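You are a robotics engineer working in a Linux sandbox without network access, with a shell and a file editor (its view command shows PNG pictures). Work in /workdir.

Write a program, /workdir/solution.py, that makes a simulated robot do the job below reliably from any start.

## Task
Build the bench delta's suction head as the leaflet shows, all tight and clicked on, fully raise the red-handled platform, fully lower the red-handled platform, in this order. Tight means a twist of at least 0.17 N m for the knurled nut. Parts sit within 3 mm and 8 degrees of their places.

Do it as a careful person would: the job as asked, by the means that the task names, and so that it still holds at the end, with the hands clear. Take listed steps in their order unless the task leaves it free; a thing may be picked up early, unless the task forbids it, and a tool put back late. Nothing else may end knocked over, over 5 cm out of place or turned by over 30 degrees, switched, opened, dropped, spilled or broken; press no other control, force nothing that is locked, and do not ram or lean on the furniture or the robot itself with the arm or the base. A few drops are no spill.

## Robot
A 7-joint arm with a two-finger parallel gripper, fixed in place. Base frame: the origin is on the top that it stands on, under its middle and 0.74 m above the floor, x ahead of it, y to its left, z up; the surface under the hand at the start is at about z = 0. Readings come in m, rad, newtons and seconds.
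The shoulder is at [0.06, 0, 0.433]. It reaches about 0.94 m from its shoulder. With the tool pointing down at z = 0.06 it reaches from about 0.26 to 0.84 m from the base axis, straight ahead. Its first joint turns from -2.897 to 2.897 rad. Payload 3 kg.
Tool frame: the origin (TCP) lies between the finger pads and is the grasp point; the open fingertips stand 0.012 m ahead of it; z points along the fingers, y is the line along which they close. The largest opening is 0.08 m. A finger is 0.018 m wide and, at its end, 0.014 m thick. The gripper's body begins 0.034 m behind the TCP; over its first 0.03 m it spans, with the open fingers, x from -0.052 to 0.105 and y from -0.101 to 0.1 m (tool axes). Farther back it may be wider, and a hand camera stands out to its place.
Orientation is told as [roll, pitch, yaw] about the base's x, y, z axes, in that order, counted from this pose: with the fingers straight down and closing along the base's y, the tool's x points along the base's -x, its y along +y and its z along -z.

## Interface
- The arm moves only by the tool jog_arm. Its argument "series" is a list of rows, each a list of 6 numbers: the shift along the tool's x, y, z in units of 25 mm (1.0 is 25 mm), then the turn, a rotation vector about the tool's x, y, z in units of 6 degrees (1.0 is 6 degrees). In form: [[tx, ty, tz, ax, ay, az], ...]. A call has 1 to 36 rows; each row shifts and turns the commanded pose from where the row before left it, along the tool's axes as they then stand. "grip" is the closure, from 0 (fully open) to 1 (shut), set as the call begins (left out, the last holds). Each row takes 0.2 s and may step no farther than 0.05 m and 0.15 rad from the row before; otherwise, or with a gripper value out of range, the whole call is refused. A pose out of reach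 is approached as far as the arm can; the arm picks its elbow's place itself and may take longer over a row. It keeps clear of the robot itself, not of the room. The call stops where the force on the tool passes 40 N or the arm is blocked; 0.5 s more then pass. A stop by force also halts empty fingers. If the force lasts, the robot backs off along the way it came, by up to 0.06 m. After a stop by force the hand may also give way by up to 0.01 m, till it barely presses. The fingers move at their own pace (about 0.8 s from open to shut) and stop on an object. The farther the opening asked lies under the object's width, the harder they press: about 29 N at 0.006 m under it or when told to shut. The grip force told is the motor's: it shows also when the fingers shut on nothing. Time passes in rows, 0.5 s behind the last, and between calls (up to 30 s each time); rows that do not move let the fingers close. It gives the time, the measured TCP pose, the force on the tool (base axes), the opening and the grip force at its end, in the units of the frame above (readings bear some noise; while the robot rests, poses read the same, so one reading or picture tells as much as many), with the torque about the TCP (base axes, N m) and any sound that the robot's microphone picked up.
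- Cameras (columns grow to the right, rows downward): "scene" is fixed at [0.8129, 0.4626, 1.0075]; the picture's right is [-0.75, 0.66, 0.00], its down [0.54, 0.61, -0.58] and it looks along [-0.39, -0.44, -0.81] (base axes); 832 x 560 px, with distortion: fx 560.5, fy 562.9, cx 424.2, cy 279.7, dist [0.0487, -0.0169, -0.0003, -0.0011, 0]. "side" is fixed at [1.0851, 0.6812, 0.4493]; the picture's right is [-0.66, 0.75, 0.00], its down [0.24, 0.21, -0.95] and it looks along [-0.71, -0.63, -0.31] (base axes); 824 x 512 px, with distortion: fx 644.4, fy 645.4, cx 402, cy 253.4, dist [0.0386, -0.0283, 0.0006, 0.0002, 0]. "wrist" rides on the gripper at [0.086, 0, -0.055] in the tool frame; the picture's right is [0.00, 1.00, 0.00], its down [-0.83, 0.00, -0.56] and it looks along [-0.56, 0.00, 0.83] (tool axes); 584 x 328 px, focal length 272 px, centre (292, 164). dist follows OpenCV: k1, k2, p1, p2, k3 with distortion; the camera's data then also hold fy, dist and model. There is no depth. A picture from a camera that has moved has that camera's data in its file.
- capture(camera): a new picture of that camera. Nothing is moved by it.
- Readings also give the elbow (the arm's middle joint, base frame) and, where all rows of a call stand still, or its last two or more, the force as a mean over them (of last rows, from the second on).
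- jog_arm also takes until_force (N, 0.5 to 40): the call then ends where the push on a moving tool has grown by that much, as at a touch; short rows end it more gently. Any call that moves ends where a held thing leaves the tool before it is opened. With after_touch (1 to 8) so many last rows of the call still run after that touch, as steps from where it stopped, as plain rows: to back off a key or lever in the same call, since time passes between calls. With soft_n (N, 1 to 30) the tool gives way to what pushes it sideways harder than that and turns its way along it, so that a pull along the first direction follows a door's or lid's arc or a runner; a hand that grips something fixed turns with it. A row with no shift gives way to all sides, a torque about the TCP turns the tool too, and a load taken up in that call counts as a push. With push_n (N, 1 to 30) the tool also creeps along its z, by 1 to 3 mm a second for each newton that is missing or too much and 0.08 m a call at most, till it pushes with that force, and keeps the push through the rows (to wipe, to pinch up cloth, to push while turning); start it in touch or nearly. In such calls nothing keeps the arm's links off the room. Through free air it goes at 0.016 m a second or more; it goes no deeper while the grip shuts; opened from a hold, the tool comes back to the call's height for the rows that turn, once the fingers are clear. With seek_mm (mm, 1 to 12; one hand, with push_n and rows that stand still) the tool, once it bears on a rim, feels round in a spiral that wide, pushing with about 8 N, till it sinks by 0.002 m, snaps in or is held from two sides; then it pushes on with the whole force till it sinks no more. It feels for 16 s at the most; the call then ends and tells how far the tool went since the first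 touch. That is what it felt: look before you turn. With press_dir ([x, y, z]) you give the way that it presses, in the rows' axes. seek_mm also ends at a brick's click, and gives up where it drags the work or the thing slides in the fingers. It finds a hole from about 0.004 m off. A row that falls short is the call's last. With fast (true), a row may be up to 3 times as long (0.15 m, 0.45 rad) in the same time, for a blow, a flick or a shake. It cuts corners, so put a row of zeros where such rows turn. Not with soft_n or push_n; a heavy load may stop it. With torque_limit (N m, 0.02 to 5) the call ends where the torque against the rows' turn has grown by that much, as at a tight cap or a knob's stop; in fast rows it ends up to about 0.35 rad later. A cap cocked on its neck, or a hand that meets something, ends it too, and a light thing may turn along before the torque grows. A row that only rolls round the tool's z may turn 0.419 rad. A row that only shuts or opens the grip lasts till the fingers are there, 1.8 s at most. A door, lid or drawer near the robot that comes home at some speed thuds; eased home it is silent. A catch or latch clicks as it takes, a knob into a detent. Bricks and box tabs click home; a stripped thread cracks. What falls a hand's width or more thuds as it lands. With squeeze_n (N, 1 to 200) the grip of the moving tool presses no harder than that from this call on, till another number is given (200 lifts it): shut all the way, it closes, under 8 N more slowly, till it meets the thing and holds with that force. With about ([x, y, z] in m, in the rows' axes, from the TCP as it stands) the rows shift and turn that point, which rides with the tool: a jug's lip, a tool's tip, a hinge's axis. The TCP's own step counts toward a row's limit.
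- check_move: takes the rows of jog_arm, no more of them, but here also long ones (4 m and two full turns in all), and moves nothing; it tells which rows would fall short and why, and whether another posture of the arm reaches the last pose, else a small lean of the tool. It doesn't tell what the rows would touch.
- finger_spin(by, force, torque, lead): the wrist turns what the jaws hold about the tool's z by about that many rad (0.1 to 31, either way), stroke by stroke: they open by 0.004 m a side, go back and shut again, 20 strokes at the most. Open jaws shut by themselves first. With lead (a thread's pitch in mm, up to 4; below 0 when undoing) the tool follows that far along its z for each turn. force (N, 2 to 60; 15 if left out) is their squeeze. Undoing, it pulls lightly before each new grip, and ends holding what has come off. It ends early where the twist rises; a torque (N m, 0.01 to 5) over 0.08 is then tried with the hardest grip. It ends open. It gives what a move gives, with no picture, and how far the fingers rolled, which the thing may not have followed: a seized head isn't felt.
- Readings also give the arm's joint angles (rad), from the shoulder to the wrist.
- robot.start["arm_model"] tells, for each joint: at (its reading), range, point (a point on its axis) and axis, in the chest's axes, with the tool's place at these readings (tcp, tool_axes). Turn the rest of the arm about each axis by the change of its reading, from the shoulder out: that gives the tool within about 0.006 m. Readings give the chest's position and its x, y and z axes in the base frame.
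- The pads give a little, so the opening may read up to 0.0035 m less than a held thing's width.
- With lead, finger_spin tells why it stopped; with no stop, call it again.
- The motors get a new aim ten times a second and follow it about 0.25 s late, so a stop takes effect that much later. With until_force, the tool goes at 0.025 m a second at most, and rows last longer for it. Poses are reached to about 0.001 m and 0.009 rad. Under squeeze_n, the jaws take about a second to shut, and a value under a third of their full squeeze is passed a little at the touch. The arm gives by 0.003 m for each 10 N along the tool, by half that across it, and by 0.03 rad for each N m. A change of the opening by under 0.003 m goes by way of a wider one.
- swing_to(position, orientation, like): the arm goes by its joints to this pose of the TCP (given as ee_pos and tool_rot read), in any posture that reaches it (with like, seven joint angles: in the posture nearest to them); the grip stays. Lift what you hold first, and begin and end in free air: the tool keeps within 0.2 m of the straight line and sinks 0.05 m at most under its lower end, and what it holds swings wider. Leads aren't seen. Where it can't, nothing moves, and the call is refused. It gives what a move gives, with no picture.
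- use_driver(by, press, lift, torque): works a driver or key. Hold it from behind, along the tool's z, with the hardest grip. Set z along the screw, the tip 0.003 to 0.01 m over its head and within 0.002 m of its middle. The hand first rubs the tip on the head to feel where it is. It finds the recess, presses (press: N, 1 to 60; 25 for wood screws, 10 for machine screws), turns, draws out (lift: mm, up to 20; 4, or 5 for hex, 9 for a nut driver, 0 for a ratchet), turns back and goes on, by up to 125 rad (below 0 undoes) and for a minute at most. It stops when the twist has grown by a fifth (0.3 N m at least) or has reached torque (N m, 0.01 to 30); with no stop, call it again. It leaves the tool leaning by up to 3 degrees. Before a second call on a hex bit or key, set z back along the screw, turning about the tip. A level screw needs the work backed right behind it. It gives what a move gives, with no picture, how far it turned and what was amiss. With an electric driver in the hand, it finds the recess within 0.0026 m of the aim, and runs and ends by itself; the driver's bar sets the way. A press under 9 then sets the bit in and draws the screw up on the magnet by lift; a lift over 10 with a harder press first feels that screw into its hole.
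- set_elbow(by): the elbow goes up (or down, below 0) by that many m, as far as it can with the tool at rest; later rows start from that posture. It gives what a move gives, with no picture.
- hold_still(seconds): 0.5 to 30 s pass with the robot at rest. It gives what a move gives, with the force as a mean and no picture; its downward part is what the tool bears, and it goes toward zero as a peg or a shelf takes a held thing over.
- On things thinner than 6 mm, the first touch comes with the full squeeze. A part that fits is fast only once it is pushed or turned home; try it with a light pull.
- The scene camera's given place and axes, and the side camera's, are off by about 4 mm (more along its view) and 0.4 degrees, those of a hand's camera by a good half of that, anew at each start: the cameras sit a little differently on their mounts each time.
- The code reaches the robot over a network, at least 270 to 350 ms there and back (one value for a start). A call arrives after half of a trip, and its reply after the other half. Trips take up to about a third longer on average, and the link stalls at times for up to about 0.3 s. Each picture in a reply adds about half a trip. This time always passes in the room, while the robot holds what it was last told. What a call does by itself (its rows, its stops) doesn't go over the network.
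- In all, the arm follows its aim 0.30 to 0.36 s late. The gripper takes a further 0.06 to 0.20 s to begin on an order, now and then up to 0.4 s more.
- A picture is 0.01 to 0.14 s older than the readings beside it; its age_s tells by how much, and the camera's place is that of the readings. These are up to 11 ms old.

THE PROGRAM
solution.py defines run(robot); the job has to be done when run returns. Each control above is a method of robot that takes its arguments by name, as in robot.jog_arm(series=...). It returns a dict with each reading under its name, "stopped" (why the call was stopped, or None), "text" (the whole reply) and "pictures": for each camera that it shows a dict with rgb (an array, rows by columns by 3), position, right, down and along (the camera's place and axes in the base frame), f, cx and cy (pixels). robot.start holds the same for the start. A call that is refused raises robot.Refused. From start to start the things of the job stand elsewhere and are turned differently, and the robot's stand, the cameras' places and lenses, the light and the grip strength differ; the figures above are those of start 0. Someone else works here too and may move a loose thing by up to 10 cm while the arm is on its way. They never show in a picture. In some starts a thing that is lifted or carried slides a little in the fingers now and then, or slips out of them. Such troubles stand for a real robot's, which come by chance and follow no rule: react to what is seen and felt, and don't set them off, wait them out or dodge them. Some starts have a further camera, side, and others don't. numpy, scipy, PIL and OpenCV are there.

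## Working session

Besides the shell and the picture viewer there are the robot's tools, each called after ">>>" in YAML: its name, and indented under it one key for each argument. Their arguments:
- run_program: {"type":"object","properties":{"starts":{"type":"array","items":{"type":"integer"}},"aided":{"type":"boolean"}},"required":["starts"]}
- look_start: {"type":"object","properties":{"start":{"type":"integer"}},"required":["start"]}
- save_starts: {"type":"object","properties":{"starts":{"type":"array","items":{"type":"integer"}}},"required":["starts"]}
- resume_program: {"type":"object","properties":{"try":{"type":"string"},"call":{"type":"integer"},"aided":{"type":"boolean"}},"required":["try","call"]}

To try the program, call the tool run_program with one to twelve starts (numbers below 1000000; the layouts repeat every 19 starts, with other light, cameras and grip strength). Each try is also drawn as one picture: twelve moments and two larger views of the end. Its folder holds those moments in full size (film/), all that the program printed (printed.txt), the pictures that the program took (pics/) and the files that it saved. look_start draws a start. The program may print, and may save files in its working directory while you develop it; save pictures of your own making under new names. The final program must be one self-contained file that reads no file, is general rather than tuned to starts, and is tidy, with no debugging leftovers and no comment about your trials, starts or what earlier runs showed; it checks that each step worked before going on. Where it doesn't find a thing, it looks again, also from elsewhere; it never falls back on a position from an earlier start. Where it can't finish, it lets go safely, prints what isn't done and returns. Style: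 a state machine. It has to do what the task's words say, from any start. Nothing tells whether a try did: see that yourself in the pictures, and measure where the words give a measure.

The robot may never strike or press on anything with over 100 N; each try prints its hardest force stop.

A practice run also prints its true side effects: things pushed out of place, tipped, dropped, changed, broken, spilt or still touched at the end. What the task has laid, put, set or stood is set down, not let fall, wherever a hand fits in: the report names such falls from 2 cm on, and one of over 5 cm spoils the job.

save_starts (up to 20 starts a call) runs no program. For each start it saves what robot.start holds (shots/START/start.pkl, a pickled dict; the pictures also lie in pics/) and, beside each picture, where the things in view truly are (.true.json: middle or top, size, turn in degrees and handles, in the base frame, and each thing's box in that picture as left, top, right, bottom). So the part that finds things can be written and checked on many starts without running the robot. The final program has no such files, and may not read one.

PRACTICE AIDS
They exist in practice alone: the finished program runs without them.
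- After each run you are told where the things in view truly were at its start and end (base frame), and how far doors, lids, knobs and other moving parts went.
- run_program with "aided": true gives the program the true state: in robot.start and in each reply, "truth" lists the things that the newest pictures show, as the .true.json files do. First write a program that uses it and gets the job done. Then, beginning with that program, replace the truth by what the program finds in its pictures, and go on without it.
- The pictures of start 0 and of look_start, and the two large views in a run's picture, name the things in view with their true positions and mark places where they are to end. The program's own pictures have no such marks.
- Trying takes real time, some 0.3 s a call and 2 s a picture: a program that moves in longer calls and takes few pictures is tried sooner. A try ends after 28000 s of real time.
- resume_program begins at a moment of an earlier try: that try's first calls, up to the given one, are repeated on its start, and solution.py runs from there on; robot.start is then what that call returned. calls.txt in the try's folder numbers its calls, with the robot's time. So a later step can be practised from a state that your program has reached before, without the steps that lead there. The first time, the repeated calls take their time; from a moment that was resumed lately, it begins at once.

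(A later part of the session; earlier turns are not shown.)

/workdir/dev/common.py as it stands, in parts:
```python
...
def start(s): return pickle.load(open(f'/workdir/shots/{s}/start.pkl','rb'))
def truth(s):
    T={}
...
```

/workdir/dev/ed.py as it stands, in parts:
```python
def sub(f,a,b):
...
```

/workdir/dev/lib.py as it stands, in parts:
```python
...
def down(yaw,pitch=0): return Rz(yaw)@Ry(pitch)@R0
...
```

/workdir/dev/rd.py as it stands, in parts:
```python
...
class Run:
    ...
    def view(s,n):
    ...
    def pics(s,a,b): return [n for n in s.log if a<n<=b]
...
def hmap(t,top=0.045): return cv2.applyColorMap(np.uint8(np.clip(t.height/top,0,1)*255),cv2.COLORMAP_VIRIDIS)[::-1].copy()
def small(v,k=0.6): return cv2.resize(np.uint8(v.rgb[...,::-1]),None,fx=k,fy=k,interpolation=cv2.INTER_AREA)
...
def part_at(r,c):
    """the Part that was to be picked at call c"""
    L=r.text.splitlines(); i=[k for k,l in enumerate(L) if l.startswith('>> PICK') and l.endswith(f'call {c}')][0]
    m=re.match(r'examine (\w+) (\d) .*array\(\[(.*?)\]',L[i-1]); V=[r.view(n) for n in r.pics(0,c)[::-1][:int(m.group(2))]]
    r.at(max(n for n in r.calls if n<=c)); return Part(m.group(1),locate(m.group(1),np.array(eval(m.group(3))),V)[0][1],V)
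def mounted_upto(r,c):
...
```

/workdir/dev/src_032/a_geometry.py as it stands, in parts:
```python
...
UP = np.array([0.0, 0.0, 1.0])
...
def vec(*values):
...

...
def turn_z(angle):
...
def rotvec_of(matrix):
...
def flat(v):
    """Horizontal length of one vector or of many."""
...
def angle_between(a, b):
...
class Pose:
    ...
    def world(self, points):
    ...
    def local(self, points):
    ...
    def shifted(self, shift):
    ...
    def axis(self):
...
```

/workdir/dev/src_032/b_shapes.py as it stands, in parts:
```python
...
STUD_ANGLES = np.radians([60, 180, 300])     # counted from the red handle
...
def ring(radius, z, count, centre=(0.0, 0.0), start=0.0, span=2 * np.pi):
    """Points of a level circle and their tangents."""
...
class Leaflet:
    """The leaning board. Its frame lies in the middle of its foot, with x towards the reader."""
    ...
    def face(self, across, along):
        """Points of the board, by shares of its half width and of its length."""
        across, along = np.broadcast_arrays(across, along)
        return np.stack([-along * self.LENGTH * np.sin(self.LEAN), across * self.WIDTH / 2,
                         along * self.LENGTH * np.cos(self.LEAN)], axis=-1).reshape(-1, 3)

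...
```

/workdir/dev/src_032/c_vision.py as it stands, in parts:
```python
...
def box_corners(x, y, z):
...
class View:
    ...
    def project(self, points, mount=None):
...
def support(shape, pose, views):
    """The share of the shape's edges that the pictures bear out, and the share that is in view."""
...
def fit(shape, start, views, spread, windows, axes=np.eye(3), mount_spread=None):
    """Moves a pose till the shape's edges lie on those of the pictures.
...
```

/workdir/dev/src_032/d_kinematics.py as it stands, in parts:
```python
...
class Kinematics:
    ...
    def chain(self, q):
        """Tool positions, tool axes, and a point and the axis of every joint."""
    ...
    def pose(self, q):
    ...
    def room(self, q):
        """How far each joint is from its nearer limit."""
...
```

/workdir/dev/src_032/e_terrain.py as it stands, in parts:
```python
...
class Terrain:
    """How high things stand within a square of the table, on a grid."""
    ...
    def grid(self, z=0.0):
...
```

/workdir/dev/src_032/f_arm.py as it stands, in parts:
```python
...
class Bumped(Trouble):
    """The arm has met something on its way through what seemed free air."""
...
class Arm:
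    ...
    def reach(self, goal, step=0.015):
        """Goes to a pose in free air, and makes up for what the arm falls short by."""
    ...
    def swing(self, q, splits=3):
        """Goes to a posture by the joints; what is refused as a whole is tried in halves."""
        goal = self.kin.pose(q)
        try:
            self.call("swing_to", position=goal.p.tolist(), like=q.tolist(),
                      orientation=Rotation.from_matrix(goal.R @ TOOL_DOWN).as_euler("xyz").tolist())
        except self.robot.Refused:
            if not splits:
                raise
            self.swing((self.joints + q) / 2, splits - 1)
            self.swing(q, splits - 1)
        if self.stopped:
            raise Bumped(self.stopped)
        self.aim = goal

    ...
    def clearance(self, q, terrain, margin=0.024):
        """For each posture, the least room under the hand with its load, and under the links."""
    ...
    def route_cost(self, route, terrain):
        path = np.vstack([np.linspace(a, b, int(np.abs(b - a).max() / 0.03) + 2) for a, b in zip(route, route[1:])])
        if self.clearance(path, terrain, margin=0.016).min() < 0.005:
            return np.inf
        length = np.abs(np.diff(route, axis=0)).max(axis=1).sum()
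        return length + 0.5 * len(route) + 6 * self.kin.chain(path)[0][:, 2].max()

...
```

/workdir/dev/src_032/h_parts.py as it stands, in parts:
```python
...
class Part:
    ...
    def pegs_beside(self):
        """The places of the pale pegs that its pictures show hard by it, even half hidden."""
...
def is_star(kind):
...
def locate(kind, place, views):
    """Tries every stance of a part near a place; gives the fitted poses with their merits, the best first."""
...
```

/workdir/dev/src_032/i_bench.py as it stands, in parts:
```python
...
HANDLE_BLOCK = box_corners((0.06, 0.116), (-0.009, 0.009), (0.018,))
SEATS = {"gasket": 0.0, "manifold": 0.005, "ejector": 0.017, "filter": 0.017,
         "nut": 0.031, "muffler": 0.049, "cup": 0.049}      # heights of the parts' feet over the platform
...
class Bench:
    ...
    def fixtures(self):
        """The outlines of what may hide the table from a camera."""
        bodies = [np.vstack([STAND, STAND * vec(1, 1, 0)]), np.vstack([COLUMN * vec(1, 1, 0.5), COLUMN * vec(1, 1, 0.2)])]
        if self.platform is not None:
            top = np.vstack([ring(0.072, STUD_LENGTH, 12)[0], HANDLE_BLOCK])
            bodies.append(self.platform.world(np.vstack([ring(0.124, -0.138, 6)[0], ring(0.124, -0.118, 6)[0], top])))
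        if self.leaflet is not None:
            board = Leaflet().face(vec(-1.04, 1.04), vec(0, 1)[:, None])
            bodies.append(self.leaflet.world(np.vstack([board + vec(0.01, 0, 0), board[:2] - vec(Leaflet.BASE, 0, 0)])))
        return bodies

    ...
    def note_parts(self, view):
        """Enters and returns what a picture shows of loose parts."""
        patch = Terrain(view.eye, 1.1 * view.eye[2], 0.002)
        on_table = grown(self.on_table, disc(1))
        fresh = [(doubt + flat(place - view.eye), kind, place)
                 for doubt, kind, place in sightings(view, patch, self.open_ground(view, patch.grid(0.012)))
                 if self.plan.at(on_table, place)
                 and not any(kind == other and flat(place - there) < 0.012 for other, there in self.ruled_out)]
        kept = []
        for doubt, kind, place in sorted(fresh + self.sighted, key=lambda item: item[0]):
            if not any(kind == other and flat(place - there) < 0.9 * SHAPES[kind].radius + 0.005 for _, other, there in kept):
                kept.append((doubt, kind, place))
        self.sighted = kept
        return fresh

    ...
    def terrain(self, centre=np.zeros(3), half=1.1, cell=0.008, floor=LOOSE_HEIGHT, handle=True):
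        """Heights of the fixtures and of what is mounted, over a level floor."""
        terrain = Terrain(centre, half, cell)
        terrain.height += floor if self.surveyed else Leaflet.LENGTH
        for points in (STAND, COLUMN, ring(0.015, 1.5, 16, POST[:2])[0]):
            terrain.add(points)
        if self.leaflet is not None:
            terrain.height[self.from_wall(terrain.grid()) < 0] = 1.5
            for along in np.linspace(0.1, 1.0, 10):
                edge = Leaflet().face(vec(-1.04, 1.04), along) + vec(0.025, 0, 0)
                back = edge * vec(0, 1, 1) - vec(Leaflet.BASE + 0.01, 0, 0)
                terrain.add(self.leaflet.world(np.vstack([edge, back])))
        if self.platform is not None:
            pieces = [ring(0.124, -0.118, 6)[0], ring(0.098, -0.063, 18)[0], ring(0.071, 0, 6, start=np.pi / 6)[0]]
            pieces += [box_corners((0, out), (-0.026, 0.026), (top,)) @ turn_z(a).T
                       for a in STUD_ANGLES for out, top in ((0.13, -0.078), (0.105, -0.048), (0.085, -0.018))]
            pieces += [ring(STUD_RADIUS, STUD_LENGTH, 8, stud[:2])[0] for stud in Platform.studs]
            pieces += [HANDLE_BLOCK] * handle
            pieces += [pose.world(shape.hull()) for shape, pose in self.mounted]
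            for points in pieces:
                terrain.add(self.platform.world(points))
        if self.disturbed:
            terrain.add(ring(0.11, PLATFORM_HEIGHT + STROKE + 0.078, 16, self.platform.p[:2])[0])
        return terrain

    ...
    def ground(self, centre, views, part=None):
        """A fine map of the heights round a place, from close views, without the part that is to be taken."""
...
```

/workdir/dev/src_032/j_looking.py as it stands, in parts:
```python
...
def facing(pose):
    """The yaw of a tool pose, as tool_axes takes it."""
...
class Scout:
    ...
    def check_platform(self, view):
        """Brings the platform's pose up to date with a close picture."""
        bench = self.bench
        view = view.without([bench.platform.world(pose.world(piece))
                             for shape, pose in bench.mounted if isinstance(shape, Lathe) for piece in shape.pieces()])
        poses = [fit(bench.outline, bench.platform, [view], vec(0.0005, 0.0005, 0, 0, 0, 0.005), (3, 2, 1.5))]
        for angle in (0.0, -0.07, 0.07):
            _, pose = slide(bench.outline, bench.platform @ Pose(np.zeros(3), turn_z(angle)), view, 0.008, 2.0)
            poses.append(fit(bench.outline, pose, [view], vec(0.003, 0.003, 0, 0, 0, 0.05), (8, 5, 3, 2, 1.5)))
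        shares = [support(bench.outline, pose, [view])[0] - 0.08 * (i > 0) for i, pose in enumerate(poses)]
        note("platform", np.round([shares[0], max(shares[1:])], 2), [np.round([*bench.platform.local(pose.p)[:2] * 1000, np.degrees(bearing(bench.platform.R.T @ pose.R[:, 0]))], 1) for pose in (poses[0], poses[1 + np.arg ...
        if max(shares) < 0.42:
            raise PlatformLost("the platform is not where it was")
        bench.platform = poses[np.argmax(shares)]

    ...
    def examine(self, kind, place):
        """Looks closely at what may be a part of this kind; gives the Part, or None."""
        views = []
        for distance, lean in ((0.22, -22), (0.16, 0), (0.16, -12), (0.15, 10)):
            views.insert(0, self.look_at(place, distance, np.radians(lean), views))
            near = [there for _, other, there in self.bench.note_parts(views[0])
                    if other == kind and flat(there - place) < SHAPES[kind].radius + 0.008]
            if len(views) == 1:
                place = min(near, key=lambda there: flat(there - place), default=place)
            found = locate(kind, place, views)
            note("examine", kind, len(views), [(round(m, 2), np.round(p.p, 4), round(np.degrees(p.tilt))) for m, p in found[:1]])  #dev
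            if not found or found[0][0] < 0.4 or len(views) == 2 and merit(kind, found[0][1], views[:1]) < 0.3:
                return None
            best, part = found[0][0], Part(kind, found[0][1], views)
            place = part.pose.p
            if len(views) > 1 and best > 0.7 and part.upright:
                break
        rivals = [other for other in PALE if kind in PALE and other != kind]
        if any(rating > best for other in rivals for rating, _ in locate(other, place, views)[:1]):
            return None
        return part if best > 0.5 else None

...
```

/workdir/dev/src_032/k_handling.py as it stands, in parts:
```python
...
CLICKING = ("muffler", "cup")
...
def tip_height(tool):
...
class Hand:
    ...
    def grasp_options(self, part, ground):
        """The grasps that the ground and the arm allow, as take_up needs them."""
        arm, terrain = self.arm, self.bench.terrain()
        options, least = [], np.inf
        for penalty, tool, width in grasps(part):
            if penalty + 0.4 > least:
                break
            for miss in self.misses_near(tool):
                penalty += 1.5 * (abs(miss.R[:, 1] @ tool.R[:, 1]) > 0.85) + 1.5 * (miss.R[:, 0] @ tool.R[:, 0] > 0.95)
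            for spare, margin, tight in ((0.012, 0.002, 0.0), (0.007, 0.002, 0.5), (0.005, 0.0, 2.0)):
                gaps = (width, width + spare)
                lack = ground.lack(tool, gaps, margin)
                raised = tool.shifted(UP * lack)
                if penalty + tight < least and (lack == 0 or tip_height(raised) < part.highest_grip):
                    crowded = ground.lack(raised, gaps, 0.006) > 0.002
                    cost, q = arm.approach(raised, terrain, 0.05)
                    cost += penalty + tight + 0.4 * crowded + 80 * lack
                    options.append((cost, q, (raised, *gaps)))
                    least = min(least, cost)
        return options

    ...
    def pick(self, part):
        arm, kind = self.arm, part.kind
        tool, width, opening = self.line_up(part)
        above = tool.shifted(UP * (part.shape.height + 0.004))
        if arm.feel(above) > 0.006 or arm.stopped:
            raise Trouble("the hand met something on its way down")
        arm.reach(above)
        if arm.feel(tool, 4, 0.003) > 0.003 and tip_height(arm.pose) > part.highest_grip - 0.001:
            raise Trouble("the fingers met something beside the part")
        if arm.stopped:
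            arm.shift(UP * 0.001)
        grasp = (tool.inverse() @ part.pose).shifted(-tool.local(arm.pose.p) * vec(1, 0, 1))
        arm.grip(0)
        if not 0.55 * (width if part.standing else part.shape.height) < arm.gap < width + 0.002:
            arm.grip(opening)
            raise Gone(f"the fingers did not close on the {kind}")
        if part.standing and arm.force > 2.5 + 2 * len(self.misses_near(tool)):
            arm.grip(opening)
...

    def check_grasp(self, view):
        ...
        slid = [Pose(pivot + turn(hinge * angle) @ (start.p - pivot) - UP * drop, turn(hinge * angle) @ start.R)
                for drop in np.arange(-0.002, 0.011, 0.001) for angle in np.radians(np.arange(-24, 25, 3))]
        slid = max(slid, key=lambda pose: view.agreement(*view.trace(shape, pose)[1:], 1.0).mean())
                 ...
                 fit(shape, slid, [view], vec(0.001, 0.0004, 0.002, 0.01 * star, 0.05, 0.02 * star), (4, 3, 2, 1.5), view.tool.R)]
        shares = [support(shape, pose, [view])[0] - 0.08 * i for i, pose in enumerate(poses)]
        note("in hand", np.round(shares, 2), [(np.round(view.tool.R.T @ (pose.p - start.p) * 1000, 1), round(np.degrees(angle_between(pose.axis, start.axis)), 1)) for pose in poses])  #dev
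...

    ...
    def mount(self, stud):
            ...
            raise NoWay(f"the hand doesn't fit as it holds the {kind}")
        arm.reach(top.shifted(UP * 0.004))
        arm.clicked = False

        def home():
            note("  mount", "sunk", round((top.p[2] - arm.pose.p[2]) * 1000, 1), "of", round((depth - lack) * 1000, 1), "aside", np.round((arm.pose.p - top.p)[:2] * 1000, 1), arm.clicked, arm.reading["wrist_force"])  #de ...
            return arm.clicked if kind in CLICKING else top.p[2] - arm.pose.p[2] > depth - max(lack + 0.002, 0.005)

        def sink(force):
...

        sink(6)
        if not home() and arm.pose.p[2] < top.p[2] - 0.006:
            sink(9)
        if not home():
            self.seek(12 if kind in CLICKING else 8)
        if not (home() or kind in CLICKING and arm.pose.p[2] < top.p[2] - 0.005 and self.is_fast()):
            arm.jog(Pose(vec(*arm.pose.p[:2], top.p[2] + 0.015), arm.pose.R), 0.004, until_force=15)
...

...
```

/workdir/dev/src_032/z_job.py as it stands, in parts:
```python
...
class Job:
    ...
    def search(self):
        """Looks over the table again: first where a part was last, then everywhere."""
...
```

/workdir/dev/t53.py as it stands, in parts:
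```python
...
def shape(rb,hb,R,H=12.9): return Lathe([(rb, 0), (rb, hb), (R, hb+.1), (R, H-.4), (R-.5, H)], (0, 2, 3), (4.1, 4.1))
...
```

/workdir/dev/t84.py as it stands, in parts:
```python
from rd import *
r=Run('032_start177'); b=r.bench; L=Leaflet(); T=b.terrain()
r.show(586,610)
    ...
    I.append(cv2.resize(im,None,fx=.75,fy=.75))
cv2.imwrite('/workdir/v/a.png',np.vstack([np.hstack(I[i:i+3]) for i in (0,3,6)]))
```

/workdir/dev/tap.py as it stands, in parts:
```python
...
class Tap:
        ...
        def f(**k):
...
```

```bash
cd /workdir/dev; grep -v REFUSED ../runs/032_start148/log.txt | awk '/PICK \[\(.cup., 0/{f=1} /FETCH \[\(.cup., 1/{f=0} f' | cut -c1-170 | head -40; grep -l "aside \[ *-\?[0-9.]* *-\?9\.[0-9]\|aside \[ *-\?9\.[0-9]" ../runs/0[23]*/log.txt; grep "passed its limit" ../runs/032_start152/log.txt -B4 | cut -c1-220
cat > t85.py <<'EOF'
from rd import *
import glob
rows=[]; t0=time.time()
for d in sorted(glob.glob('/workdir/runs/032_start*/data.pkl'))[int(sys.argv[1])::2]:
    name=d.split('/')[3]; r=Run(name); b=r.bench; T=truth(int(name.split('start')[1])%19)
    for v in b.overviews:
        for doubt,kind,place in b.note_parts(v):
            if is_star(kind): continue
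            tt=[t for t in T if kind in t['name'] and flat(np.array(t['centre'])-place)<0.016]
            t1=time.time(); f=locate(kind,place,[v]); m=f[0][0] if f else 0
            rows.append((name,kind,doubt,m,bool(tt),tt[0]['tilt'] if tt else -1,tuple(place[:2].round(3)),time.time()-t1,tuple(tt[0]['centre']) if tt else None))
pickle.dump(rows,open(f'/tmp/vet{sys.argv[1]}.pkl','wb')); print(len(rows),time.time()-t0)
EOF
(timeout 400 python t85.py 0 & timeout 400 python t85.py 1; wait)
python - <<'EOF'
import pickle,numpy as np,collections
R=pickle.load(open('/tmp/vet0.pkl','rb'))+pickle.load(open('/tmp/vet1.pkl','rb'))
print('time',np.mean([r[7] for r in R]))
for k in ('ejector','filter','nut','muffler','cup'):
    t=[r[3] for r in R if r[1]==k and r[4]]; f=[r[3] for r in R if r[1]==k and not r[4]]
    best=collections.defaultdict(list)
    for r in R:
        if r[1]==k and r[4]: best[r[0],r[8]].append((r[2],r[3],r[5]))
    print(k,len(t),np.percentile(t,[0,5,10,25,50]).round(2),'false',len(f),np.percentile(f or [0],[25,50,75,90,100]).round(2))
    print('   worst true (doubt, merit, tilt)',[(round(a,2),round(float(b),2),c) for a,b,c in sorted([tuple(map(float,min(v))) for v in best.values()],key=lambda x:x[1])[:6]])
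EOF
```

```text
>> PICK [('cup', 0)] t 1513.2 call 388
hover 0.8 [-0.1  0.4  0. ] 1.0
grasp lean 0 opening 0.012 tips 0.0121 lack 0.0044
hover 0.74 [ 0.1 -0.   0. ] 1.0
grasp lean 0 opening 0.012 tips 0.0165 lack 0.0
>> MOUNT [('cup', 0)] t 1544.4 call 404
in hand [0.15 0.24] [(array([ 0.1,  0.1, -0. ]), 0.1), (array([-0. ,  0.1, 10.2]), 0.6)]
platform [0.78 0.73] [array([ 0.5, -0.1,  0. ]), array([ 0.5, -0.2,  0.4])]
   #410 jog_arm {}  snap [0.3357, -0.1392, 0.2235] [-3.8, -1.7, 8.1] 0.0275
  mount sunk -5.0 of 9.0 aside [ 0.5 -0.2] False [-0.1, 1.0, 0.6]
  mount sunk -5.0 of 9.0 aside [ 0.5 -0.2] False [-0.1, 1.0, 0.6]
   #414 jog_arm {'push_n': 12, 'seek_mm': 4} stopped in row 3: it sank and bears again, or is held from two sides; the commanded pose i  [0.336, -0.1401, 0.2215] [0.3, 0.
  mount sunk -5.0 of 9.0 aside [ 0.5 -0.3] False [0.3, 0.1, 0.2]
MOUNT: the cup did not go home on its stud
>> MOUNT [('cup', 0)] t 1566.5 call 415
in hand [0.25 0.41] [(array([-0.1,  0.2, -0. ]), 0.1), (array([ 0.9, -0. , 10.9]), 23.1)]
platform [0.16 0.31] [array([-1. ,  0.5,  0.1]), array([ 7.5, -4.8, -0. ])]
MOUNT: the platform is not where it was
>> MEASURE [('cup', 0)] t 1568.1 call 417
   #418 jog_arm {'until_force': 15}  pop [0.3356, -0.1381, 0.3212] [-0.1, 0.5, -0.3] 0.0274
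calibrated 0.7 [ 0.31   -0.1848  0.1977] 0.1
>> SETTLE [('cup', 0)] t 1614.6 call 437
in hand [0.43 0.47] [(array([-0.3, -0. , -0.3]), 0.1), (array([-3.6, -0.1,  3. ]), 11.6)]
set down [0.29 0.32 0.  ] left 0.005 lean 35 tilt 0
platform [0.91 0.83] [array([-0.2,  0.1,  0. ]), array([-0.2,  0.1,  0.1])]
handle 0.0159 [-0.5  -0.   -0.87] [0.3, -1.5, 0.2]
>> FETCH [('cup', 0)] t 1662.3 call 460
examine cup 1 [(0.66, array([0.3023, 0.3233, 0.0156]), 82)]
examine cup 2 [(0.66, array([0.3027, 0.3237, 0.0129]), 84)]
examine cup 3 [(0.62, array([0.3029, 0.3236, 0.0132]), 84)]
examine cup 4 [(0.64, array([0.3028, 0.3237, 0.0129]), 84)]
>> PICK [('cup', 0)] t 1684.1 call 469
hover 0.69 [ 0.  -0.1  0. ] 1.0
grasp lean 20 opening 0.012 tips 0.0015 lack 0.0
>> SET_DOWN [('cup', 0)] t 1702.0 call 479
in hand [0.61 0.4 ] [(array([-0.2,  0.1, -1.1]), 0.2), (array([-3.8,  0. ,  8.9]), 22.6)]
set down [0.22 0.34 0.  ] left 0.0045 lean 50 tilt 14
>> FETCH [('cup', 0)] t 1728.4 call 489
examine cup 1 [(0.84, array([0.2213, 0.3353, 0.0156]), 0)]
examine cup 2 [(0.78, array([0.2217, 0.3354, 0.0137]), 0)]
../runs/027_start134/log.txt
in hand [0.83 0.72] [(array([-0.2,  0. , -0.7]), 0.3), (array([-0.1,  0. , -0.8]), 0.2)]
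platform [0.74 0.68] [array([ 0.1,  0. , -0.1]), array([ 0.1,  0. , -0.1])]
  mount sunk 1.3 of 40.4 aside [0.7 0.4] False [-1.4, -1.2, -0.2]
  mount sunk 1.3 of 40.4 aside [0.7 0.4] False [-1.4, -1.2, -0.2]
   #98 jog_arm {'push_n': 8, 'seek_mm': 4} stopped in row 3: the force on the tool passed its limit at 40 N (the readings are from af  [0.3603, -0.0845, 0.1677] [-1.6, 1.6, 5.1] 0.0262
377 70.4726824760437
514 96.13734889030457
time 0.1758307444661287
ejector 32 [0.76 0.77 0.83 0.84 0.88] false 0 [0. 0. 0. 0. 0.]
   worst true (doubt, merit, tilt) [(0.3, 0.83, 0.0), (0.22, 0.85, 0.0), (0.34, 0.86, 0.0), (0.25, 0.86, 0.0), (0.22, 0.88, 0.0), (0.24, 0.89, 0.0)]
filter 94 [0.45 0.69 0.79 0.87 0.9 ] false 0 [0. 0. 0. 0. 0.]
   worst true (doubt, merit, tilt) [(0.67, 0.66, 90.0), (0.65, 0.69, 90.0), (0.42, 0.69, 90.0), (0.24, 0.81, 32.0), (0.28, 0.83, 0.0), (0.32, 0.84, 0.0)]
nut 142 [0.5  0.73 0.77 0.82 0.86] false 254 [0.37 0.45 0.51 0.61 0.74]
   worst true (doubt, merit, tilt) [(0.75, 0.61, 46.0), (0.18, 0.83, 0.0), (0.28, 0.84, 0.0), (0.32, 0.84, 0.0), (0.22, 0.84, 0.0), (0.26, 0.85, 0.0)]
muffler 32 [0.74 0.77 0.79 0.82 0.92] false 219 [0.61 0.68 0.75 0.81 0.96]
   worst true (doubt, merit, tilt) [(0.62, 0.86, 92.0), (0.09, 0.87, 0.0), (0.28, 0.88, 0.0), (0.33, 0.89, 0.0), (0.23, 0.91, 0.0), (0.3, 0.95, 0.0)]
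cup 101 [0.46 0.72 0.76 0.81 0.85] false 17 [0.28 0.33 0.38 0.44 0.47]
   worst true (doubt, merit, tilt) [(0.45, 0.58, 84.0), (0.64, 0.77, 0.0), (0.36, 0.84, 0.0), (0.28, 0.85, 0.0), (0.33, 0.85, 0.0), (0.3, 0.85, 0.0)]
```

```bash
cd /workdir/dev; grep -n "def coloured" -B1 -A22 ../src/c_vision.py; grep -n "^TINTS\|^COLOURS" -A12 ../src/c_vision.py; cat > t86.py <<'EOF'
from rd import *
tiles=[]
for name,a,e,extra in (('032_start177',480,500,[412,414,712]),('032_start151',454,470,[]),('032_start151',546,575,[])):
    r=Run(name); b=r.bench; C=[]
    for v in b.overviews+[r.view(n) for n in r.pics(a,e)+[n for n in extra if n in r.log]]:
        for doubt,kind,place in b.note_parts(v):
            if kind=='nut' and not any(flat(place-c[1])<.012 and doubt>c[0] for c in C): C=[c for c in C if flat(place-c[1])>=.012]+[(doubt,place,v)]
    for doubt,place,v in sorted(C,key=lambda c:c[0])[:40]:
        f=locate('nut',place,[v]); m=f[0][0] if f else 0
        P=Terrain(place,.032,.0008); g=v.project(P.grid(.012)).astype(np.float32)
        im=cv2.remap(np.uint8(v.rgb[...,::-1]),g[...,0],g[...,1],1); im=cv2.resize(im,(80,80))
        cv2.putText(im,f'{doubt:.1f} {m:.2f}',(1,10),0,.36,(0,0,255),1); tiles.append(im)
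    while len(tiles)%16: tiles.append(np.zeros((80,80,3),np.uint8))
cv2.imwrite('/workdir/v/a.png',np.vstack([np.hstack(tiles[i:i+16]) for i in range(0,len(tiles),16)]))
EOF
python t86.py
```

```text
37-
38:def coloured(kind, tone):
39-    """Where the tones are those of this kind of part."""
40-    light, blue, green = np.moveaxis(tone, -1, 0)
41-    grey = (np.abs(blue) < 0.2) & (np.abs(green) < 0.08)
42-    return {"gasket": (blue < -0.6) & (np.abs(green) < 0.13),
43-            "manifold": (blue > 0.2) & (green > 0.14),
44-            "ejector": (blue > 0.33) & (green < -0.045) | (blue > 0.7) & (green < 0.05),
45-            "filter": (blue < -0.35) & (green > 0.13),
46-            "nut": grey & (light > -0.6),
47-            "cup": grey & (light < -0.6),
48-            "grey": grey}.get(kind, grey & (light > 0))
49-
50-
51-class View:
52-    """One picture with its camera. Wrist pictures share one mount correction (shift, turn, zoom).
53-
54-    Less cast, its tones are zero for a grey that is as bright as the table.
55-    """
56-
57-    def __init__(self, picture, mount=None, tool=None, gap=0.0, cast=None):
58-        self.rgb = np.asarray(picture["rgb"], np.float32)
59-        self.cast = colour_cast(self.rgb) if cast is None else cast
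60-        tone = tones(self.rgb[::4, ::4]) - self.cast
```

View /workdir/v/a.png

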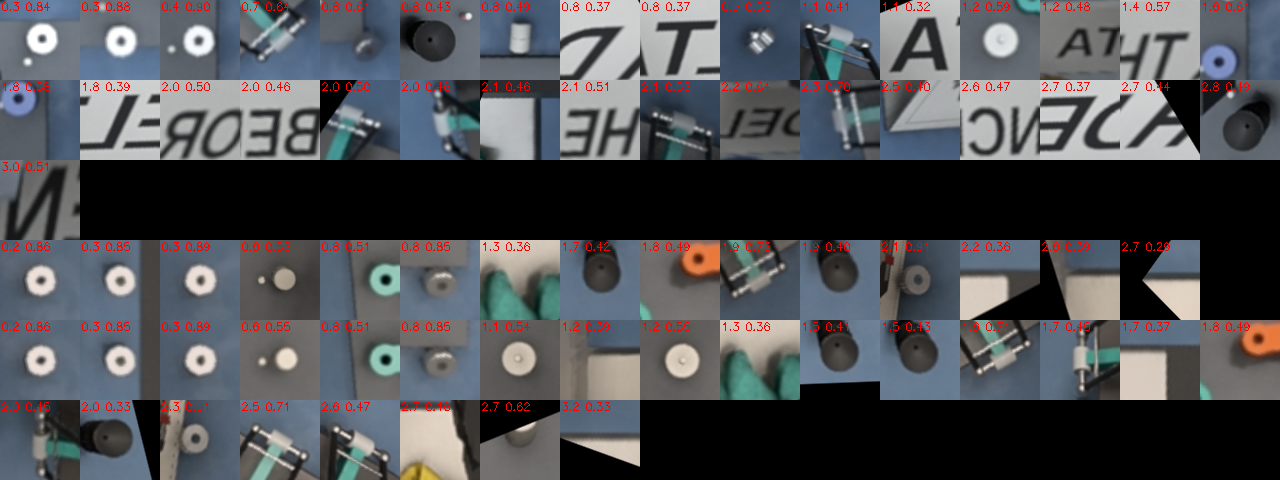

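```bash
cd /workdir/dev; cat > t87.py <<'EOF'
from rd import *
r=Run('032_start177'); b=r.bench; L=Leaflet()
V=[r.view(n) for n in r.pics(0,590)]; V=[v for v in V if support(L,b.leaflet,[v])[1]>0.3]
for ln in (0.29,0.297,0.304):
  for w in (0.42,0.43):
    Leaflet.LENGTH=ln; Leaflet.WIDTH=w
    p=fit(L,b.leaflet,V,vec(.01,.01,.01,.1,.1,.05),(30,20,14,10,7,4,3,2)); print(ln,w,support(L,p,V),b.leaflet.local(p.p),np.degrees(rotvec_of(b.leaflet.R.T@p.R)), b.leaflet.local(p.world(L.face(0,1))))
EOF
python t87.py; sed -n 58,150p ../src/c_vision.py
```

```text
0.29 0.42 (0.8036740265997109, 0.43440315315315314) [-0.0016 -0.0019  0.006 ] [-0.0527 -0.0412  0.7666] [[-0.1468 -0.0036  0.257 ]]
0.29 0.43 (0.6829028320553772, 0.43186936936936937) [-0.0017 -0.0067  0.0053] [ 0.1064 -0.1459  0.5937] [[-0.1473 -0.0087  0.2561]]
0.297 0.42 (0.7821696084618895, 0.42567567567567566) [-0.0015 -0.002   0.0055] [-0.0887  0.0353  0.7533] [[-0.1499 -0.0035  0.2628]]
0.297 0.43 (0.5250981178024188, 0.42286036036036034) [-0.0035 -0.0067  0.0036] [0.0648 0.887  0.4148] [[-0.148  -0.008   0.2631]]
0.304 0.42 (0.8136713575966554, 0.4107545045045045) [-0.0015 -0.002   0.0053] [-0.1311  0.1246  0.7251] [[-0.153  -0.0033  0.2689]]
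0.304 0.43 (0.6499594854992792, 0.4099099099099099) [-0.0019 -0.0068  0.0049] [0.0285 0.0565 0.5477] [[-0.1536 -0.0084  0.2683]]
        self.rgb = np.asarray(picture["rgb"], np.float32)
        self.cast = colour_cast(self.rgb) if cast is None else cast
        tone = tones(self.rgb[::4, ::4]) - self.cast
        table = is_table(tone)
        self.cast = self.cast + vec(np.median(tone[table if table.sum() > 50 else ...][..., 0]), 0, 0)
        self.size = np.array(self.rgb.shape[1::-1])
        u, _, v = np.linalg.svd(np.column_stack([picture[k] for k in ("right", "down", "along")]))
        self.given = Pose(picture["position"], u @ v)
        self.focal = vec(picture["f"], picture.get("fy") or picture["f"])
        self.centre = vec(picture["cx"], picture["cy"]) - 0.5
        dist = picture.get("dist")
        self.dist = np.zeros(5) if dist is None else np.array(dist, float)
        self.mount = np.zeros(7) if mount is None else mount
        self.tool = tool
        self.clear = np.zeros(self.rgb.shape[:2], np.uint8)
        self.clear[3:-3, 3:-3] = 1
        if tool is not None:
            self.clear = self.clear_of([tool.world(piece) for side in (-1, 1) for piece in finger_corners(gap, side)])
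        self.fields = {}

    def camera(self, mount=None):
        mount = self.mount if mount is None else mount
        return self.given @ Pose(mount[:3], turn(mount[3:6]))

    @property
    def eye(self):
        return self.camera().p

    def project(self, points, mount=None):
        mount = self.mount if mount is None else mount
        q = self.camera(mount).local(points)
        xy = np.clip(q[..., :2] / np.maximum(q[..., 2:], 1e-4), -50, 50)
        if self.dist.any():
            k1, k2, p1, p2, k3 = self.dist
            x, y = xy[..., 0], xy[..., 1]
            r2 = np.minimum(x * x + y * y, 1.6)
            radial = 1 + r2 * (k1 + r2 * (k2 + r2 * k3))
            xy = np.stack([x * radial + 2 * p1 * x * y + p2 * (r2 + 2 * x * x),
                           y * radial + 2 * p2 * x * y + p1 * (r2 + 2 * y * y)], axis=-1)
        return xy * self.focal * (1 + mount[6]) + self.centre

    def on_level(self, pixels, z):
        """Where the rays through these pixels meet the height z."""
        xy = (np.asarray(pixels, float) - self.centre) / (self.focal * (1 + self.mount[6]))
        xy = cv2.undistortPoints(xy.reshape(-1, 1, 2), np.eye(3), self.dist).reshape(xy.shape)
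        camera = self.camera()
        rays = np.concatenate([xy, np.ones_like(xy[..., :1])], axis=-1) @ camera.R.T
        return camera.p + rays * (z - camera.p[2]) / np.minimum(rays[..., 2:], -1e-3)

    def scale(self, point):
        """Pixels for each metre at this point."""
        return self.focal[0] / max(self.camera().local(point)[2], 0.02)

    def clear_of(self, bodies):
        """The pixels that neither the fingers nor these bodies hide."""
        clear = self.clear.copy()
        for points in bodies:
            ahead = points[self.camera().local(points)[:, 2] > 0.01]
            if len(ahead):
                hull = cv2.convexHull(np.round(self.project(ahead)).astype(np.int32))
                cv2.fillConvexPoly(clear, hull, 0)
                cv2.polylines(clear, [hull], True, 0, 2)
        return clear

    def without(self, bodies):
        """The same picture, with what these bodies hide left out."""
        view = copy.copy(self)
        view.clear, view.fields = self.clear_of(bodies), {}
        return view

    def pick(self, image, pixels):
        index = np.clip(np.round(pixels).astype(int), 0, self.size - 1)
        return image[index[..., 1], index[..., 0]]

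    def shows(self, pixels):
        return self.pick(self.clear, pixels) > 0

    def colours(self, pixels):
        grid = pixels.reshape(-1, pixels.shape[-2], 2).astype(np.float32)
        values = cv2.remap(self.rgb, grid, None, cv2.INTER_LINEAR, borderMode=cv2.BORDER_REPLICATE)
        return values.reshape(pixels.shape[:-1] + (3,))

    def tones_at(self, points):
        """The tones that the picture has at a grid of points, and which of them it shows."""
        pixels = self.project(points)
        return tones(self.colours(pixels)) - self.cast, self.shows(pixels)

    def field(self, blur):
        """Edge directions as doubled-angle vectors, about unit length on a clear edge."""
        if not self.fields:
            tone = np.log(cv2.GaussianBlur(self.rgb, (0, 0), 0.7) + 25)
            gx = cv2.Scharr(tone, cv2.CV_32F, 1, 0) / 32
            gy = cv2.Scharr(tone, cv2.CV_32F, 0, 1) / 32
```

```bash
cd /workdir/dev; cat > t88.py <<'EOF'
from rd import *
I=[]
for name,c in (('032_start177',826),('029_start158',None),('029_start120',None),('029_start139',None)):
    r=Run(name); b=r.bench
    if c is None: c=int(re.search(r">> PICK \[\('muffler.* call (\d+)",r.text)[1])
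    mounted_upto(r,c); p=part_at(r,c); g=b.ground(p.pose.p,p.views,p)
    print(name,c,p.pose.p,p.pose.axis,'highest',p.highest_grip,'pegs',list(p.pegs_beside()))
    print(re.findall(r'grasp lean.*|set down.*|PICK: .*',r.text[r.text.index(f'call {c}\n'):r.text.index("FETCH [('cup', 0)")])[:8])
    O=sorted(r.hand.grasp_options(p,g),key=lambda o:o[0]); print(len(O),[(round(o[0],1),round(np.degrees(facing(o[2][0]))),round(np.degrees(angle_between(o[2][0].axis,-UP))),round(tip_height(o[2][0]),4)) for o in O[:5]])
    h=cv2.resize(hmap(g,0.02)[50:150,50:150],(246,246),interpolation=0)
    I.append(np.hstack([small(p.views[0],.75),small(p.views[-1],.75),h]))
cv2.imwrite('/workdir/v/a.png',np.vstack(I[:3]))
EOF
python t88.py
```

```text
032_start177 826 [0.2339 0.1962 0.0077] [-0.0121  0.9992  0.0373] highest 0.005053175265109517 pegs []
['grasp lean 0 opening 0.012 tips 0.001 lack 0.0076', 'grasp lean 0 opening 0.012 tips 0.001 lack 0.0076', 'PICK: the fingers met something beside the part', 'grasp lean 20 opening 0.012 tips 0.0012 lack 0.0075', 'grasp lean 40 opening 0.012 tips 0.0012 lack 0.0075', 'PICK: the fingers met something beside the part', 'grasp lean 20 opening 0.012 tips 0.0012 lack 0.0075', 'grasp lean 20 opening 0.012 tips 0.0012 lack 0.0075']
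0 []
029_start158 456 [0.2335 0.1962 0.0079] [-0.0143  0.997   0.0762] highest 0.0055996303078635476 pegs []
['grasp lean 30 opening 0.005 tips 0.0048 lack 0.0', 'set down [0.37 0.11 0.  ] left 0.0038 lean 45 tilt 1', 'grasp lean 50 opening 0.012 tips 0.0041 lack 0.0', 'set down [0.37 0.11 0.  ] left 0.0047 lean 25 tilt 90', 'grasp lean 35 opening 0.012 tips 0.0012 lack 0.0', 'set down [0.36 0.2  0.  ] left 0.0038 lean 45 tilt 4', 'grasp lean 0 opening 0.012 tips 0.0034 lack 0.0']
7 [(9.6, -119, 30, 0.0048), (9.7, 61, 30, 0.0048), (inf, 61, 40, 0.0053), (inf, 61, 40, 0.0053), (inf, 61, 40, 0.0019)]
029_start120 426 [0.2334 0.1962 0.0085] [ 0.0205 -0.9939 -0.1087] highest 0.006515576078373802 pegs []
['grasp lean 40 opening 0.005 tips 0.0054 lack 0.0', 'set down [0.36 0.12 0.  ] left 0.0044 lean 45 tilt 92', 'grasp lean 35 opening 0.012 tips 0.0015 lack 0.0', 'set down [0.36 0.12 0.  ] left 0.0066 lean 50 tilt 1', 'grasp lean 50 opening 0.012 tips 0.0042 lack 0.0', 'set down [0.36 0.12 0.  ] left 0.0044 lean 35 tilt 92', 'grasp lean 35 opening 0.012 tips 0.0012 lack 0.0', 'set down [0.35 0.21 0.  ] left 0.004 lean 50 tilt 1']
4 [(inf, 61, 40, 0.0054), (inf, 61, 50, 0.0059), (inf, 61, 50, 0.0059), (inf, 61, 50, 0.0057)]
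029_start139 422 [0.2334 0.1964 0.0078] [ 0.0196 -0.9966 -0.0797] highest 0.005534953184442154 pegs []
['grasp lean 40 opening 0.005 tips 0.0051 lack 0.0', 'set down [0.37 0.12 0.  ] left 0.0051 lean 45 tilt 90', 'grasp lean 30 opening 0.012 tips 0.0005 lack 0.0', 'set down [0.37 0.12 0.  ] left 0.0056 lean 45 tilt 2', 'grasp lean 0 opening 0.012 tips 0.0031 lack 0.0']
1 [(inf, 61, 40, 0.0051)]
```

View /workdir/v/a.png

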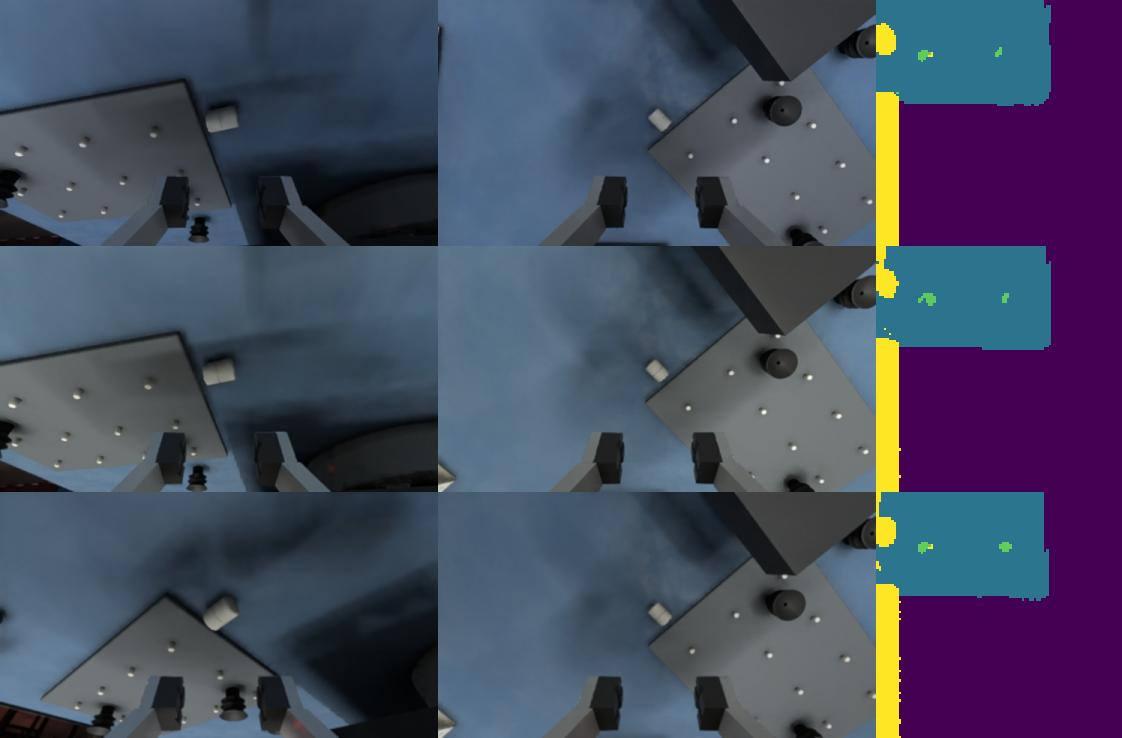

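```bash
cd /workdir; sed -n '/^class Lathe/,/^class Platform/p' src/b_shapes.py; sed -n '/^SHAPES/,$p' src/b_shapes.py; cat dev/ed.py; cat > /tmp/e1.py <<'EOF'
import sys; sys.path.insert(0,'/workdir/dev')
from ed import sub
# leaflet
sub('src/b_shapes.py','along * self.LENGTH * np.cos(self.LEAN)], axis=-1)','0.005 + along * self.LENGTH * np.cos(self.LEAN)], axis=-1)')
sub('src/i_bench.py','''            board = Leaflet().face(vec(-1.04, 1.04), vec(0, 1)[:, None])
            bodies.append(self.leaflet.world(np.vstack([board + vec(0.01, 0, 0), board[:2] - vec(Leaflet.BASE, 0, 0)])))''',
'''            board = Leaflet().face(np.linspace(-1.04, 1.04, 11), np.linspace(-0.02, 1.04, 8)[:, None])
            bodies.append(self.leaflet.world(np.vstack([board + vec(0.006, 0, 0), board - vec(0.01, 0, 0),
                                                        board[:11] - vec(Leaflet.BASE, 0, 0)])))''')
sub('src/i_bench.py','''ring(0.124, -0.118, 6)[0], top])))
''','''ring(0.124, -0.118, 6)[0], top])))
            bodies += [self.platform.world(DELTA_ELBOW @ turn_z(angle).T) for angle in STUD_ANGLES]
''')
sub('src/i_bench.py','''SEATS = {''','''DELTA_ELBOW = box_corners((0.1, 0.13), (-0.026, 0.026), (-0.095, -0.078))
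SEATS = {''')
sub('src/i_bench.py','edge = Leaflet().face(vec(-1.04, 1.04), along) + vec(0.025, 0, 0)','edge = Leaflet().face(vec(-1.06, 1.06), along) + vec(0.025, 0, 0.025 * along ** 4)')
# sightings
sub('src/i_bench.py','fresh = [(doubt + flat(place - view.eye), kind, place)','fresh = [(doubt + flat(place - view.eye) + misshapen(kind, place, view), kind, place)')
open('/workdir/src/h_parts.py','a').write('''

def misshapen(kind, place, view):
    """The doubt that its outline casts on a sighting of a grey part; for the others the colour tells enough."""
    if kind not in ("nut", "cup"):
        return 0.0
    return 4 * max(0.0, 0.62 - max([rating for rating, _ in locate(kind, place, [view])], default=0.0))
''')
sub('src/j_looking.py','return part if best > 0.5 else None','return part if best > (0.5 if part.standing else 0.44) else None')
sub('src/j_looking.py','if max(shares) < 0.42:','if max(shares) < 0.5:')
# grip by the ends
sub('src/h_parts.py','''    @property
    def highest_grip(self):
        """The fingertips have to get under this height to hold it."""
        return self.pose.p[2] + max(self.shape.height / 2 - 0.001, 0.003) * abs(self.pose.axis[2]) - 0.003

    @property
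    def upright(self):
        return self.pose.tilt < (0.35 if is_star(self.kind) else 0.01)
''','''    @property
    def upright(self):
        return self.pose.tilt < (0.35 if is_star(self.kind) else 0.01)

    def highest_grip(self, tool):
        """The fingertips have to get under this height to hold it; its flat ends may be held over their middle."""
        if abs(self.pose.axis @ tool.R[:, 1]) > 0.98:
            return self.pose.p[2] + 0.0035
        return self.pose.p[2] + max(self.shape.height / 2 - 0.001, 0.003) * abs(self.pose.axis[2]) - 0.003
''')
sub('src/k_handling.py','tip_height(raised) < part.highest_grip):','tip_height(raised) < part.highest_grip(tool)):')
sub('src/k_handling.py','part.highest_grip - 0.001','part.highest_grip(tool) - 0.001')
# in hand
sub('src/k_handling.py','for drop in np.arange(-0.002, 0.011, 0.001) for angle','for drop in np.arange(-0.002, max(0.011, 0.6 * shape.height), 0.001)\n                for angle')
sub('src/k_handling.py','''shares = [support(shape, pose, [view])[0] - 0.08 * i for i, pose in enumerate(poses)]''',
'''shares = [support(shape, pose, [view])[0] - 0.07 * i - 0.25 * angle_between(pose.axis, start.axis)
                  for i, pose in enumerate(poses)]''')
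# mount
sub('src/k_handling.py','''        arm.reach(top.shifted(UP * 0.004))
        arm.clicked = False
''','''        arm.clicked = False
        arm.reach(top.shifted(UP * 0.004))
''')
sub('src/k_handling.py','''            return arm.clicked if kind in CLICKING else top.p[2] - arm.pose.p[2] > depth - max(lack + 0.002, 0.005)
''','''            sunk = top.p[2] - arm.pose.p[2] > depth - max(lack + 0.002, 0.005)
            return arm.clicked if kind in CLICKING else sunk and flat(arm.pose.p - top.p) < 0.005
''')
sub('src/k_handling.py','''        sink(6)
        if not home() and''','''        if not home():
            sink(6)
        if not home() and''')
# swings
sub('src/f_arm.py','''        if self.stopped:
            raise Bumped(self.stopped)
        self.aim = goal''','''        if "left the tool" in self.stopped:     # late word of a slip that is known already
            self.swing(q)
        elif self.stopped:
            raise Bumped(self.stopped)
        self.aim = goal''')
sub('src/f_arm.py','''        if self.clearance(path, terrain, margin=0.016).min() < 0.005:
            return np.inf
        length = np.abs(np.diff(route, axis=0)).max(axis=1).sum()
        return length + 0.5 * len(route) + 6 * self.kin.chain(path)[0][:, 2].max()''',
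'''        room, places = self.clearance(path, terrain, margin=0.016), self.kin.chain(path)[0]
        if room.min() < 0.005:
            return np.inf
        under_way = np.minimum(flat(places - places[0]), flat(places - places[-1])) > 0.03
        length = np.abs(np.diff(route, axis=0)).max(axis=1).sum()
        return length + 0.5 * len(route) + 6 * places[:, 2].max() - 80 * room[under_way].min(initial=0.025)''')
EOF
python /tmp/e1.py; grep -n "def box_corners" -A4 src/*.py
```

```text
class Lathe:
    """A turned part, given in mm. Its frame lies at half height, with z towards the end that goes on top."""

    BASES = (0.0, MAT_HEIGHT / 2, MAT_HEIGHT)

    def __init__(self, profile, rims, bores):
        profile = np.array(profile) / 1000
        self.height = profile[-1, 1]
        self.radii, self.levels = profile[:, 0], profile[:, 1] - self.height / 2
        self.radius = self.radii.max()
        self.rims = joined([ring(self.radii[i], self.levels[i], int(8 + 2400 * self.radii[i])) for i in rims])
        self.bores = [(end, ring(r / 1000, end * self.height / 2, 36)) for end, r in zip((-1, 1), bores) if r]
        self.stances = [[np.eye(3), END_OVER_END.R]] + [      # standing, leaning and lying
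            [turn(heading(a) * np.radians(tilt)) for a in np.radians(np.arange(0, 360, step))]
            for tilt, step in ((35, 20), (86, 10))]

    def outline(self, eye):
        pieces = [self.rims] + [bore for end, bore in self.bores if end * unit(eye)[2] > 0.35]
        for i in np.flatnonzero(np.diff(self.levels) > 0.003):
            levels = self.levels[i:i + 2]
            pieces += flanks(self.radii[i:i + 2], levels, eye, int(700 * np.ptp(levels)) + 2)
        points, tangents = joined(pieces)
        steps = vec(0.0006, 0.0015, 0.003, 0.005, 0.008, 0.012, 0.017, 0.023)[:, None, None]
        sight = points + steps * unit(eye - points)
        wall = np.interp(sight[..., 2], self.levels, self.radii, left=0, right=0)
        seen = ~(flat(sight) < wall - 0.0002).any(axis=0)
        return points[seen], tangents[seen]

    def hull(self):
        return np.concatenate([ring(r, z, 16)[0] for r, z in zip(self.radii, self.levels)])

    def pieces(self):
        """Convex pieces that make up the shape."""
        return [self.hull()]

    def rest_height(self, tilt):
        """Height of the middle over a level surface that the part touches."""
        return float(np.max(self.radii * np.sin(tilt) - self.levels * np.cos(tilt)))


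def tube(radius, height, bore):
    profile = [(radius - 0.5, 0), (radius, 0.4), (radius, height - 0.4), (radius - 0.5, height)]
    return Lathe(profile, (1, 2), (bore, bore))


class Star:
    """A three-armed plate. Its frame lies at half height, with x along one arm."""

    ARM_HALF_WIDTH = 0.010
    EYE_RADIUS = 0.0118
    BASES = (0.0, MAT_HEIGHT, 0.014, 0.02)

    def __init__(self, height):
        self.height = height
        self.radius = STUD_CIRCLE + self.EYE_RADIUS
        w, neck = self.ARM_HALF_WIDTH, np.arcsin(self.ARM_HALF_WIDTH / self.EYE_RADIUS)
        root, end = 0.0165, STUD_CIRCLE - self.EYE_RADIUS * np.cos(neck)
        arm = joined([segment(vec(root, -w, 0), vec(end, -w, 0), 9),
                      ring(self.EYE_RADIUS, 0, 18, (STUD_CIRCLE, 0), neck - np.pi, 2 * (np.pi - neck)),
                      segment(vec(end, w, 0), vec(root, w, 0), 9),
                      segment(vec(root, w, 0), turn_z(2 * np.pi / 3) @ vec(root, -w, 0), 5)])
        thirds = [turn_z(k * 2 * np.pi / 3) for k in range(3)]
        self.edge = joined([(arm[0] @ R.T, arm[1] @ R.T) for R in thirds])
        self.stances = [[turn_z(a) for a in np.radians(np.arange(0, 120, 4))]]
        self.holes = np.array([R @ vec(STUD_CIRCLE, 0, 0) for R in thirds] + [np.zeros(3)])

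    def outline(self, eye):
        points, tangents = self.edge
        facing = np.sum(np.cross(tangents, UP) * unit(eye - points), axis=1) > 0.1
        near = np.sign(eye[2]) * self.height / 2
        return joined([(points + UP * near, tangents), (points[facing] - UP * near, tangents[facing])]
                      + [ring(HOLE_RADIUS, near, 12, hole[:2]) for hole in self.holes])

    def hull(self):
        return np.concatenate([self.edge[0] + UP * side * self.height / 2 for side in (-1, 1)])

    def pieces(self):
        return [np.vstack([ring(self.EYE_RADIUS, z, 12, centre)[0] for centre in ((0, 0), hole[:2])
                           for z in (-self.height / 2, self.height / 2)]) for hole in self.holes[:3]]

    def rest_height(self, tilt):
        return self.height / 2 + 0.6 * self.radius * np.sin(tilt)


class Platform:
SHAPES = {
    "gasket": Star(0.005),
    "manifold": Star(0.012),
    "ejector": tube(13.2, 14, 4.3),
    "filter": tube(8.65, 14, 4.3),
    "nut": Lathe([(8, 0), (8, 3), (11.4, 3.1), (11.4, 12.5), (10.9, 12.9)], (0, 2, 3), (4.1, 4.1)),
    "muffler": tube(7.8, 21.4, 0),
    "cup": Lathe([(7.7, 0), (7.7, 9), (13.2, 13.2), (10, 16.5), (14, 19.8), (10, 23), (14.75, 28.3)],
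                 (0, 2, 4, 6), (4.2, 0)),
    "pedestal": tube(14, 12, 2.5),
}
def sub(f,a,b):
    f='/workdir/'+f; s=open(f).read(); assert s.count(a)==1,(f,a,s.count(a)); open(f,'w').write(s.replace(a,b))
src/c_vision.py:9:def box_corners(x, y, z):
src/c_vision.py-10-    return np.array([[a, b, c] for a in x for b in y for c in z], float)
src/c_vision.py-11-
src/c_vision.py-12-
src/c_vision.py-13-def finger_corners(gap, side):
```

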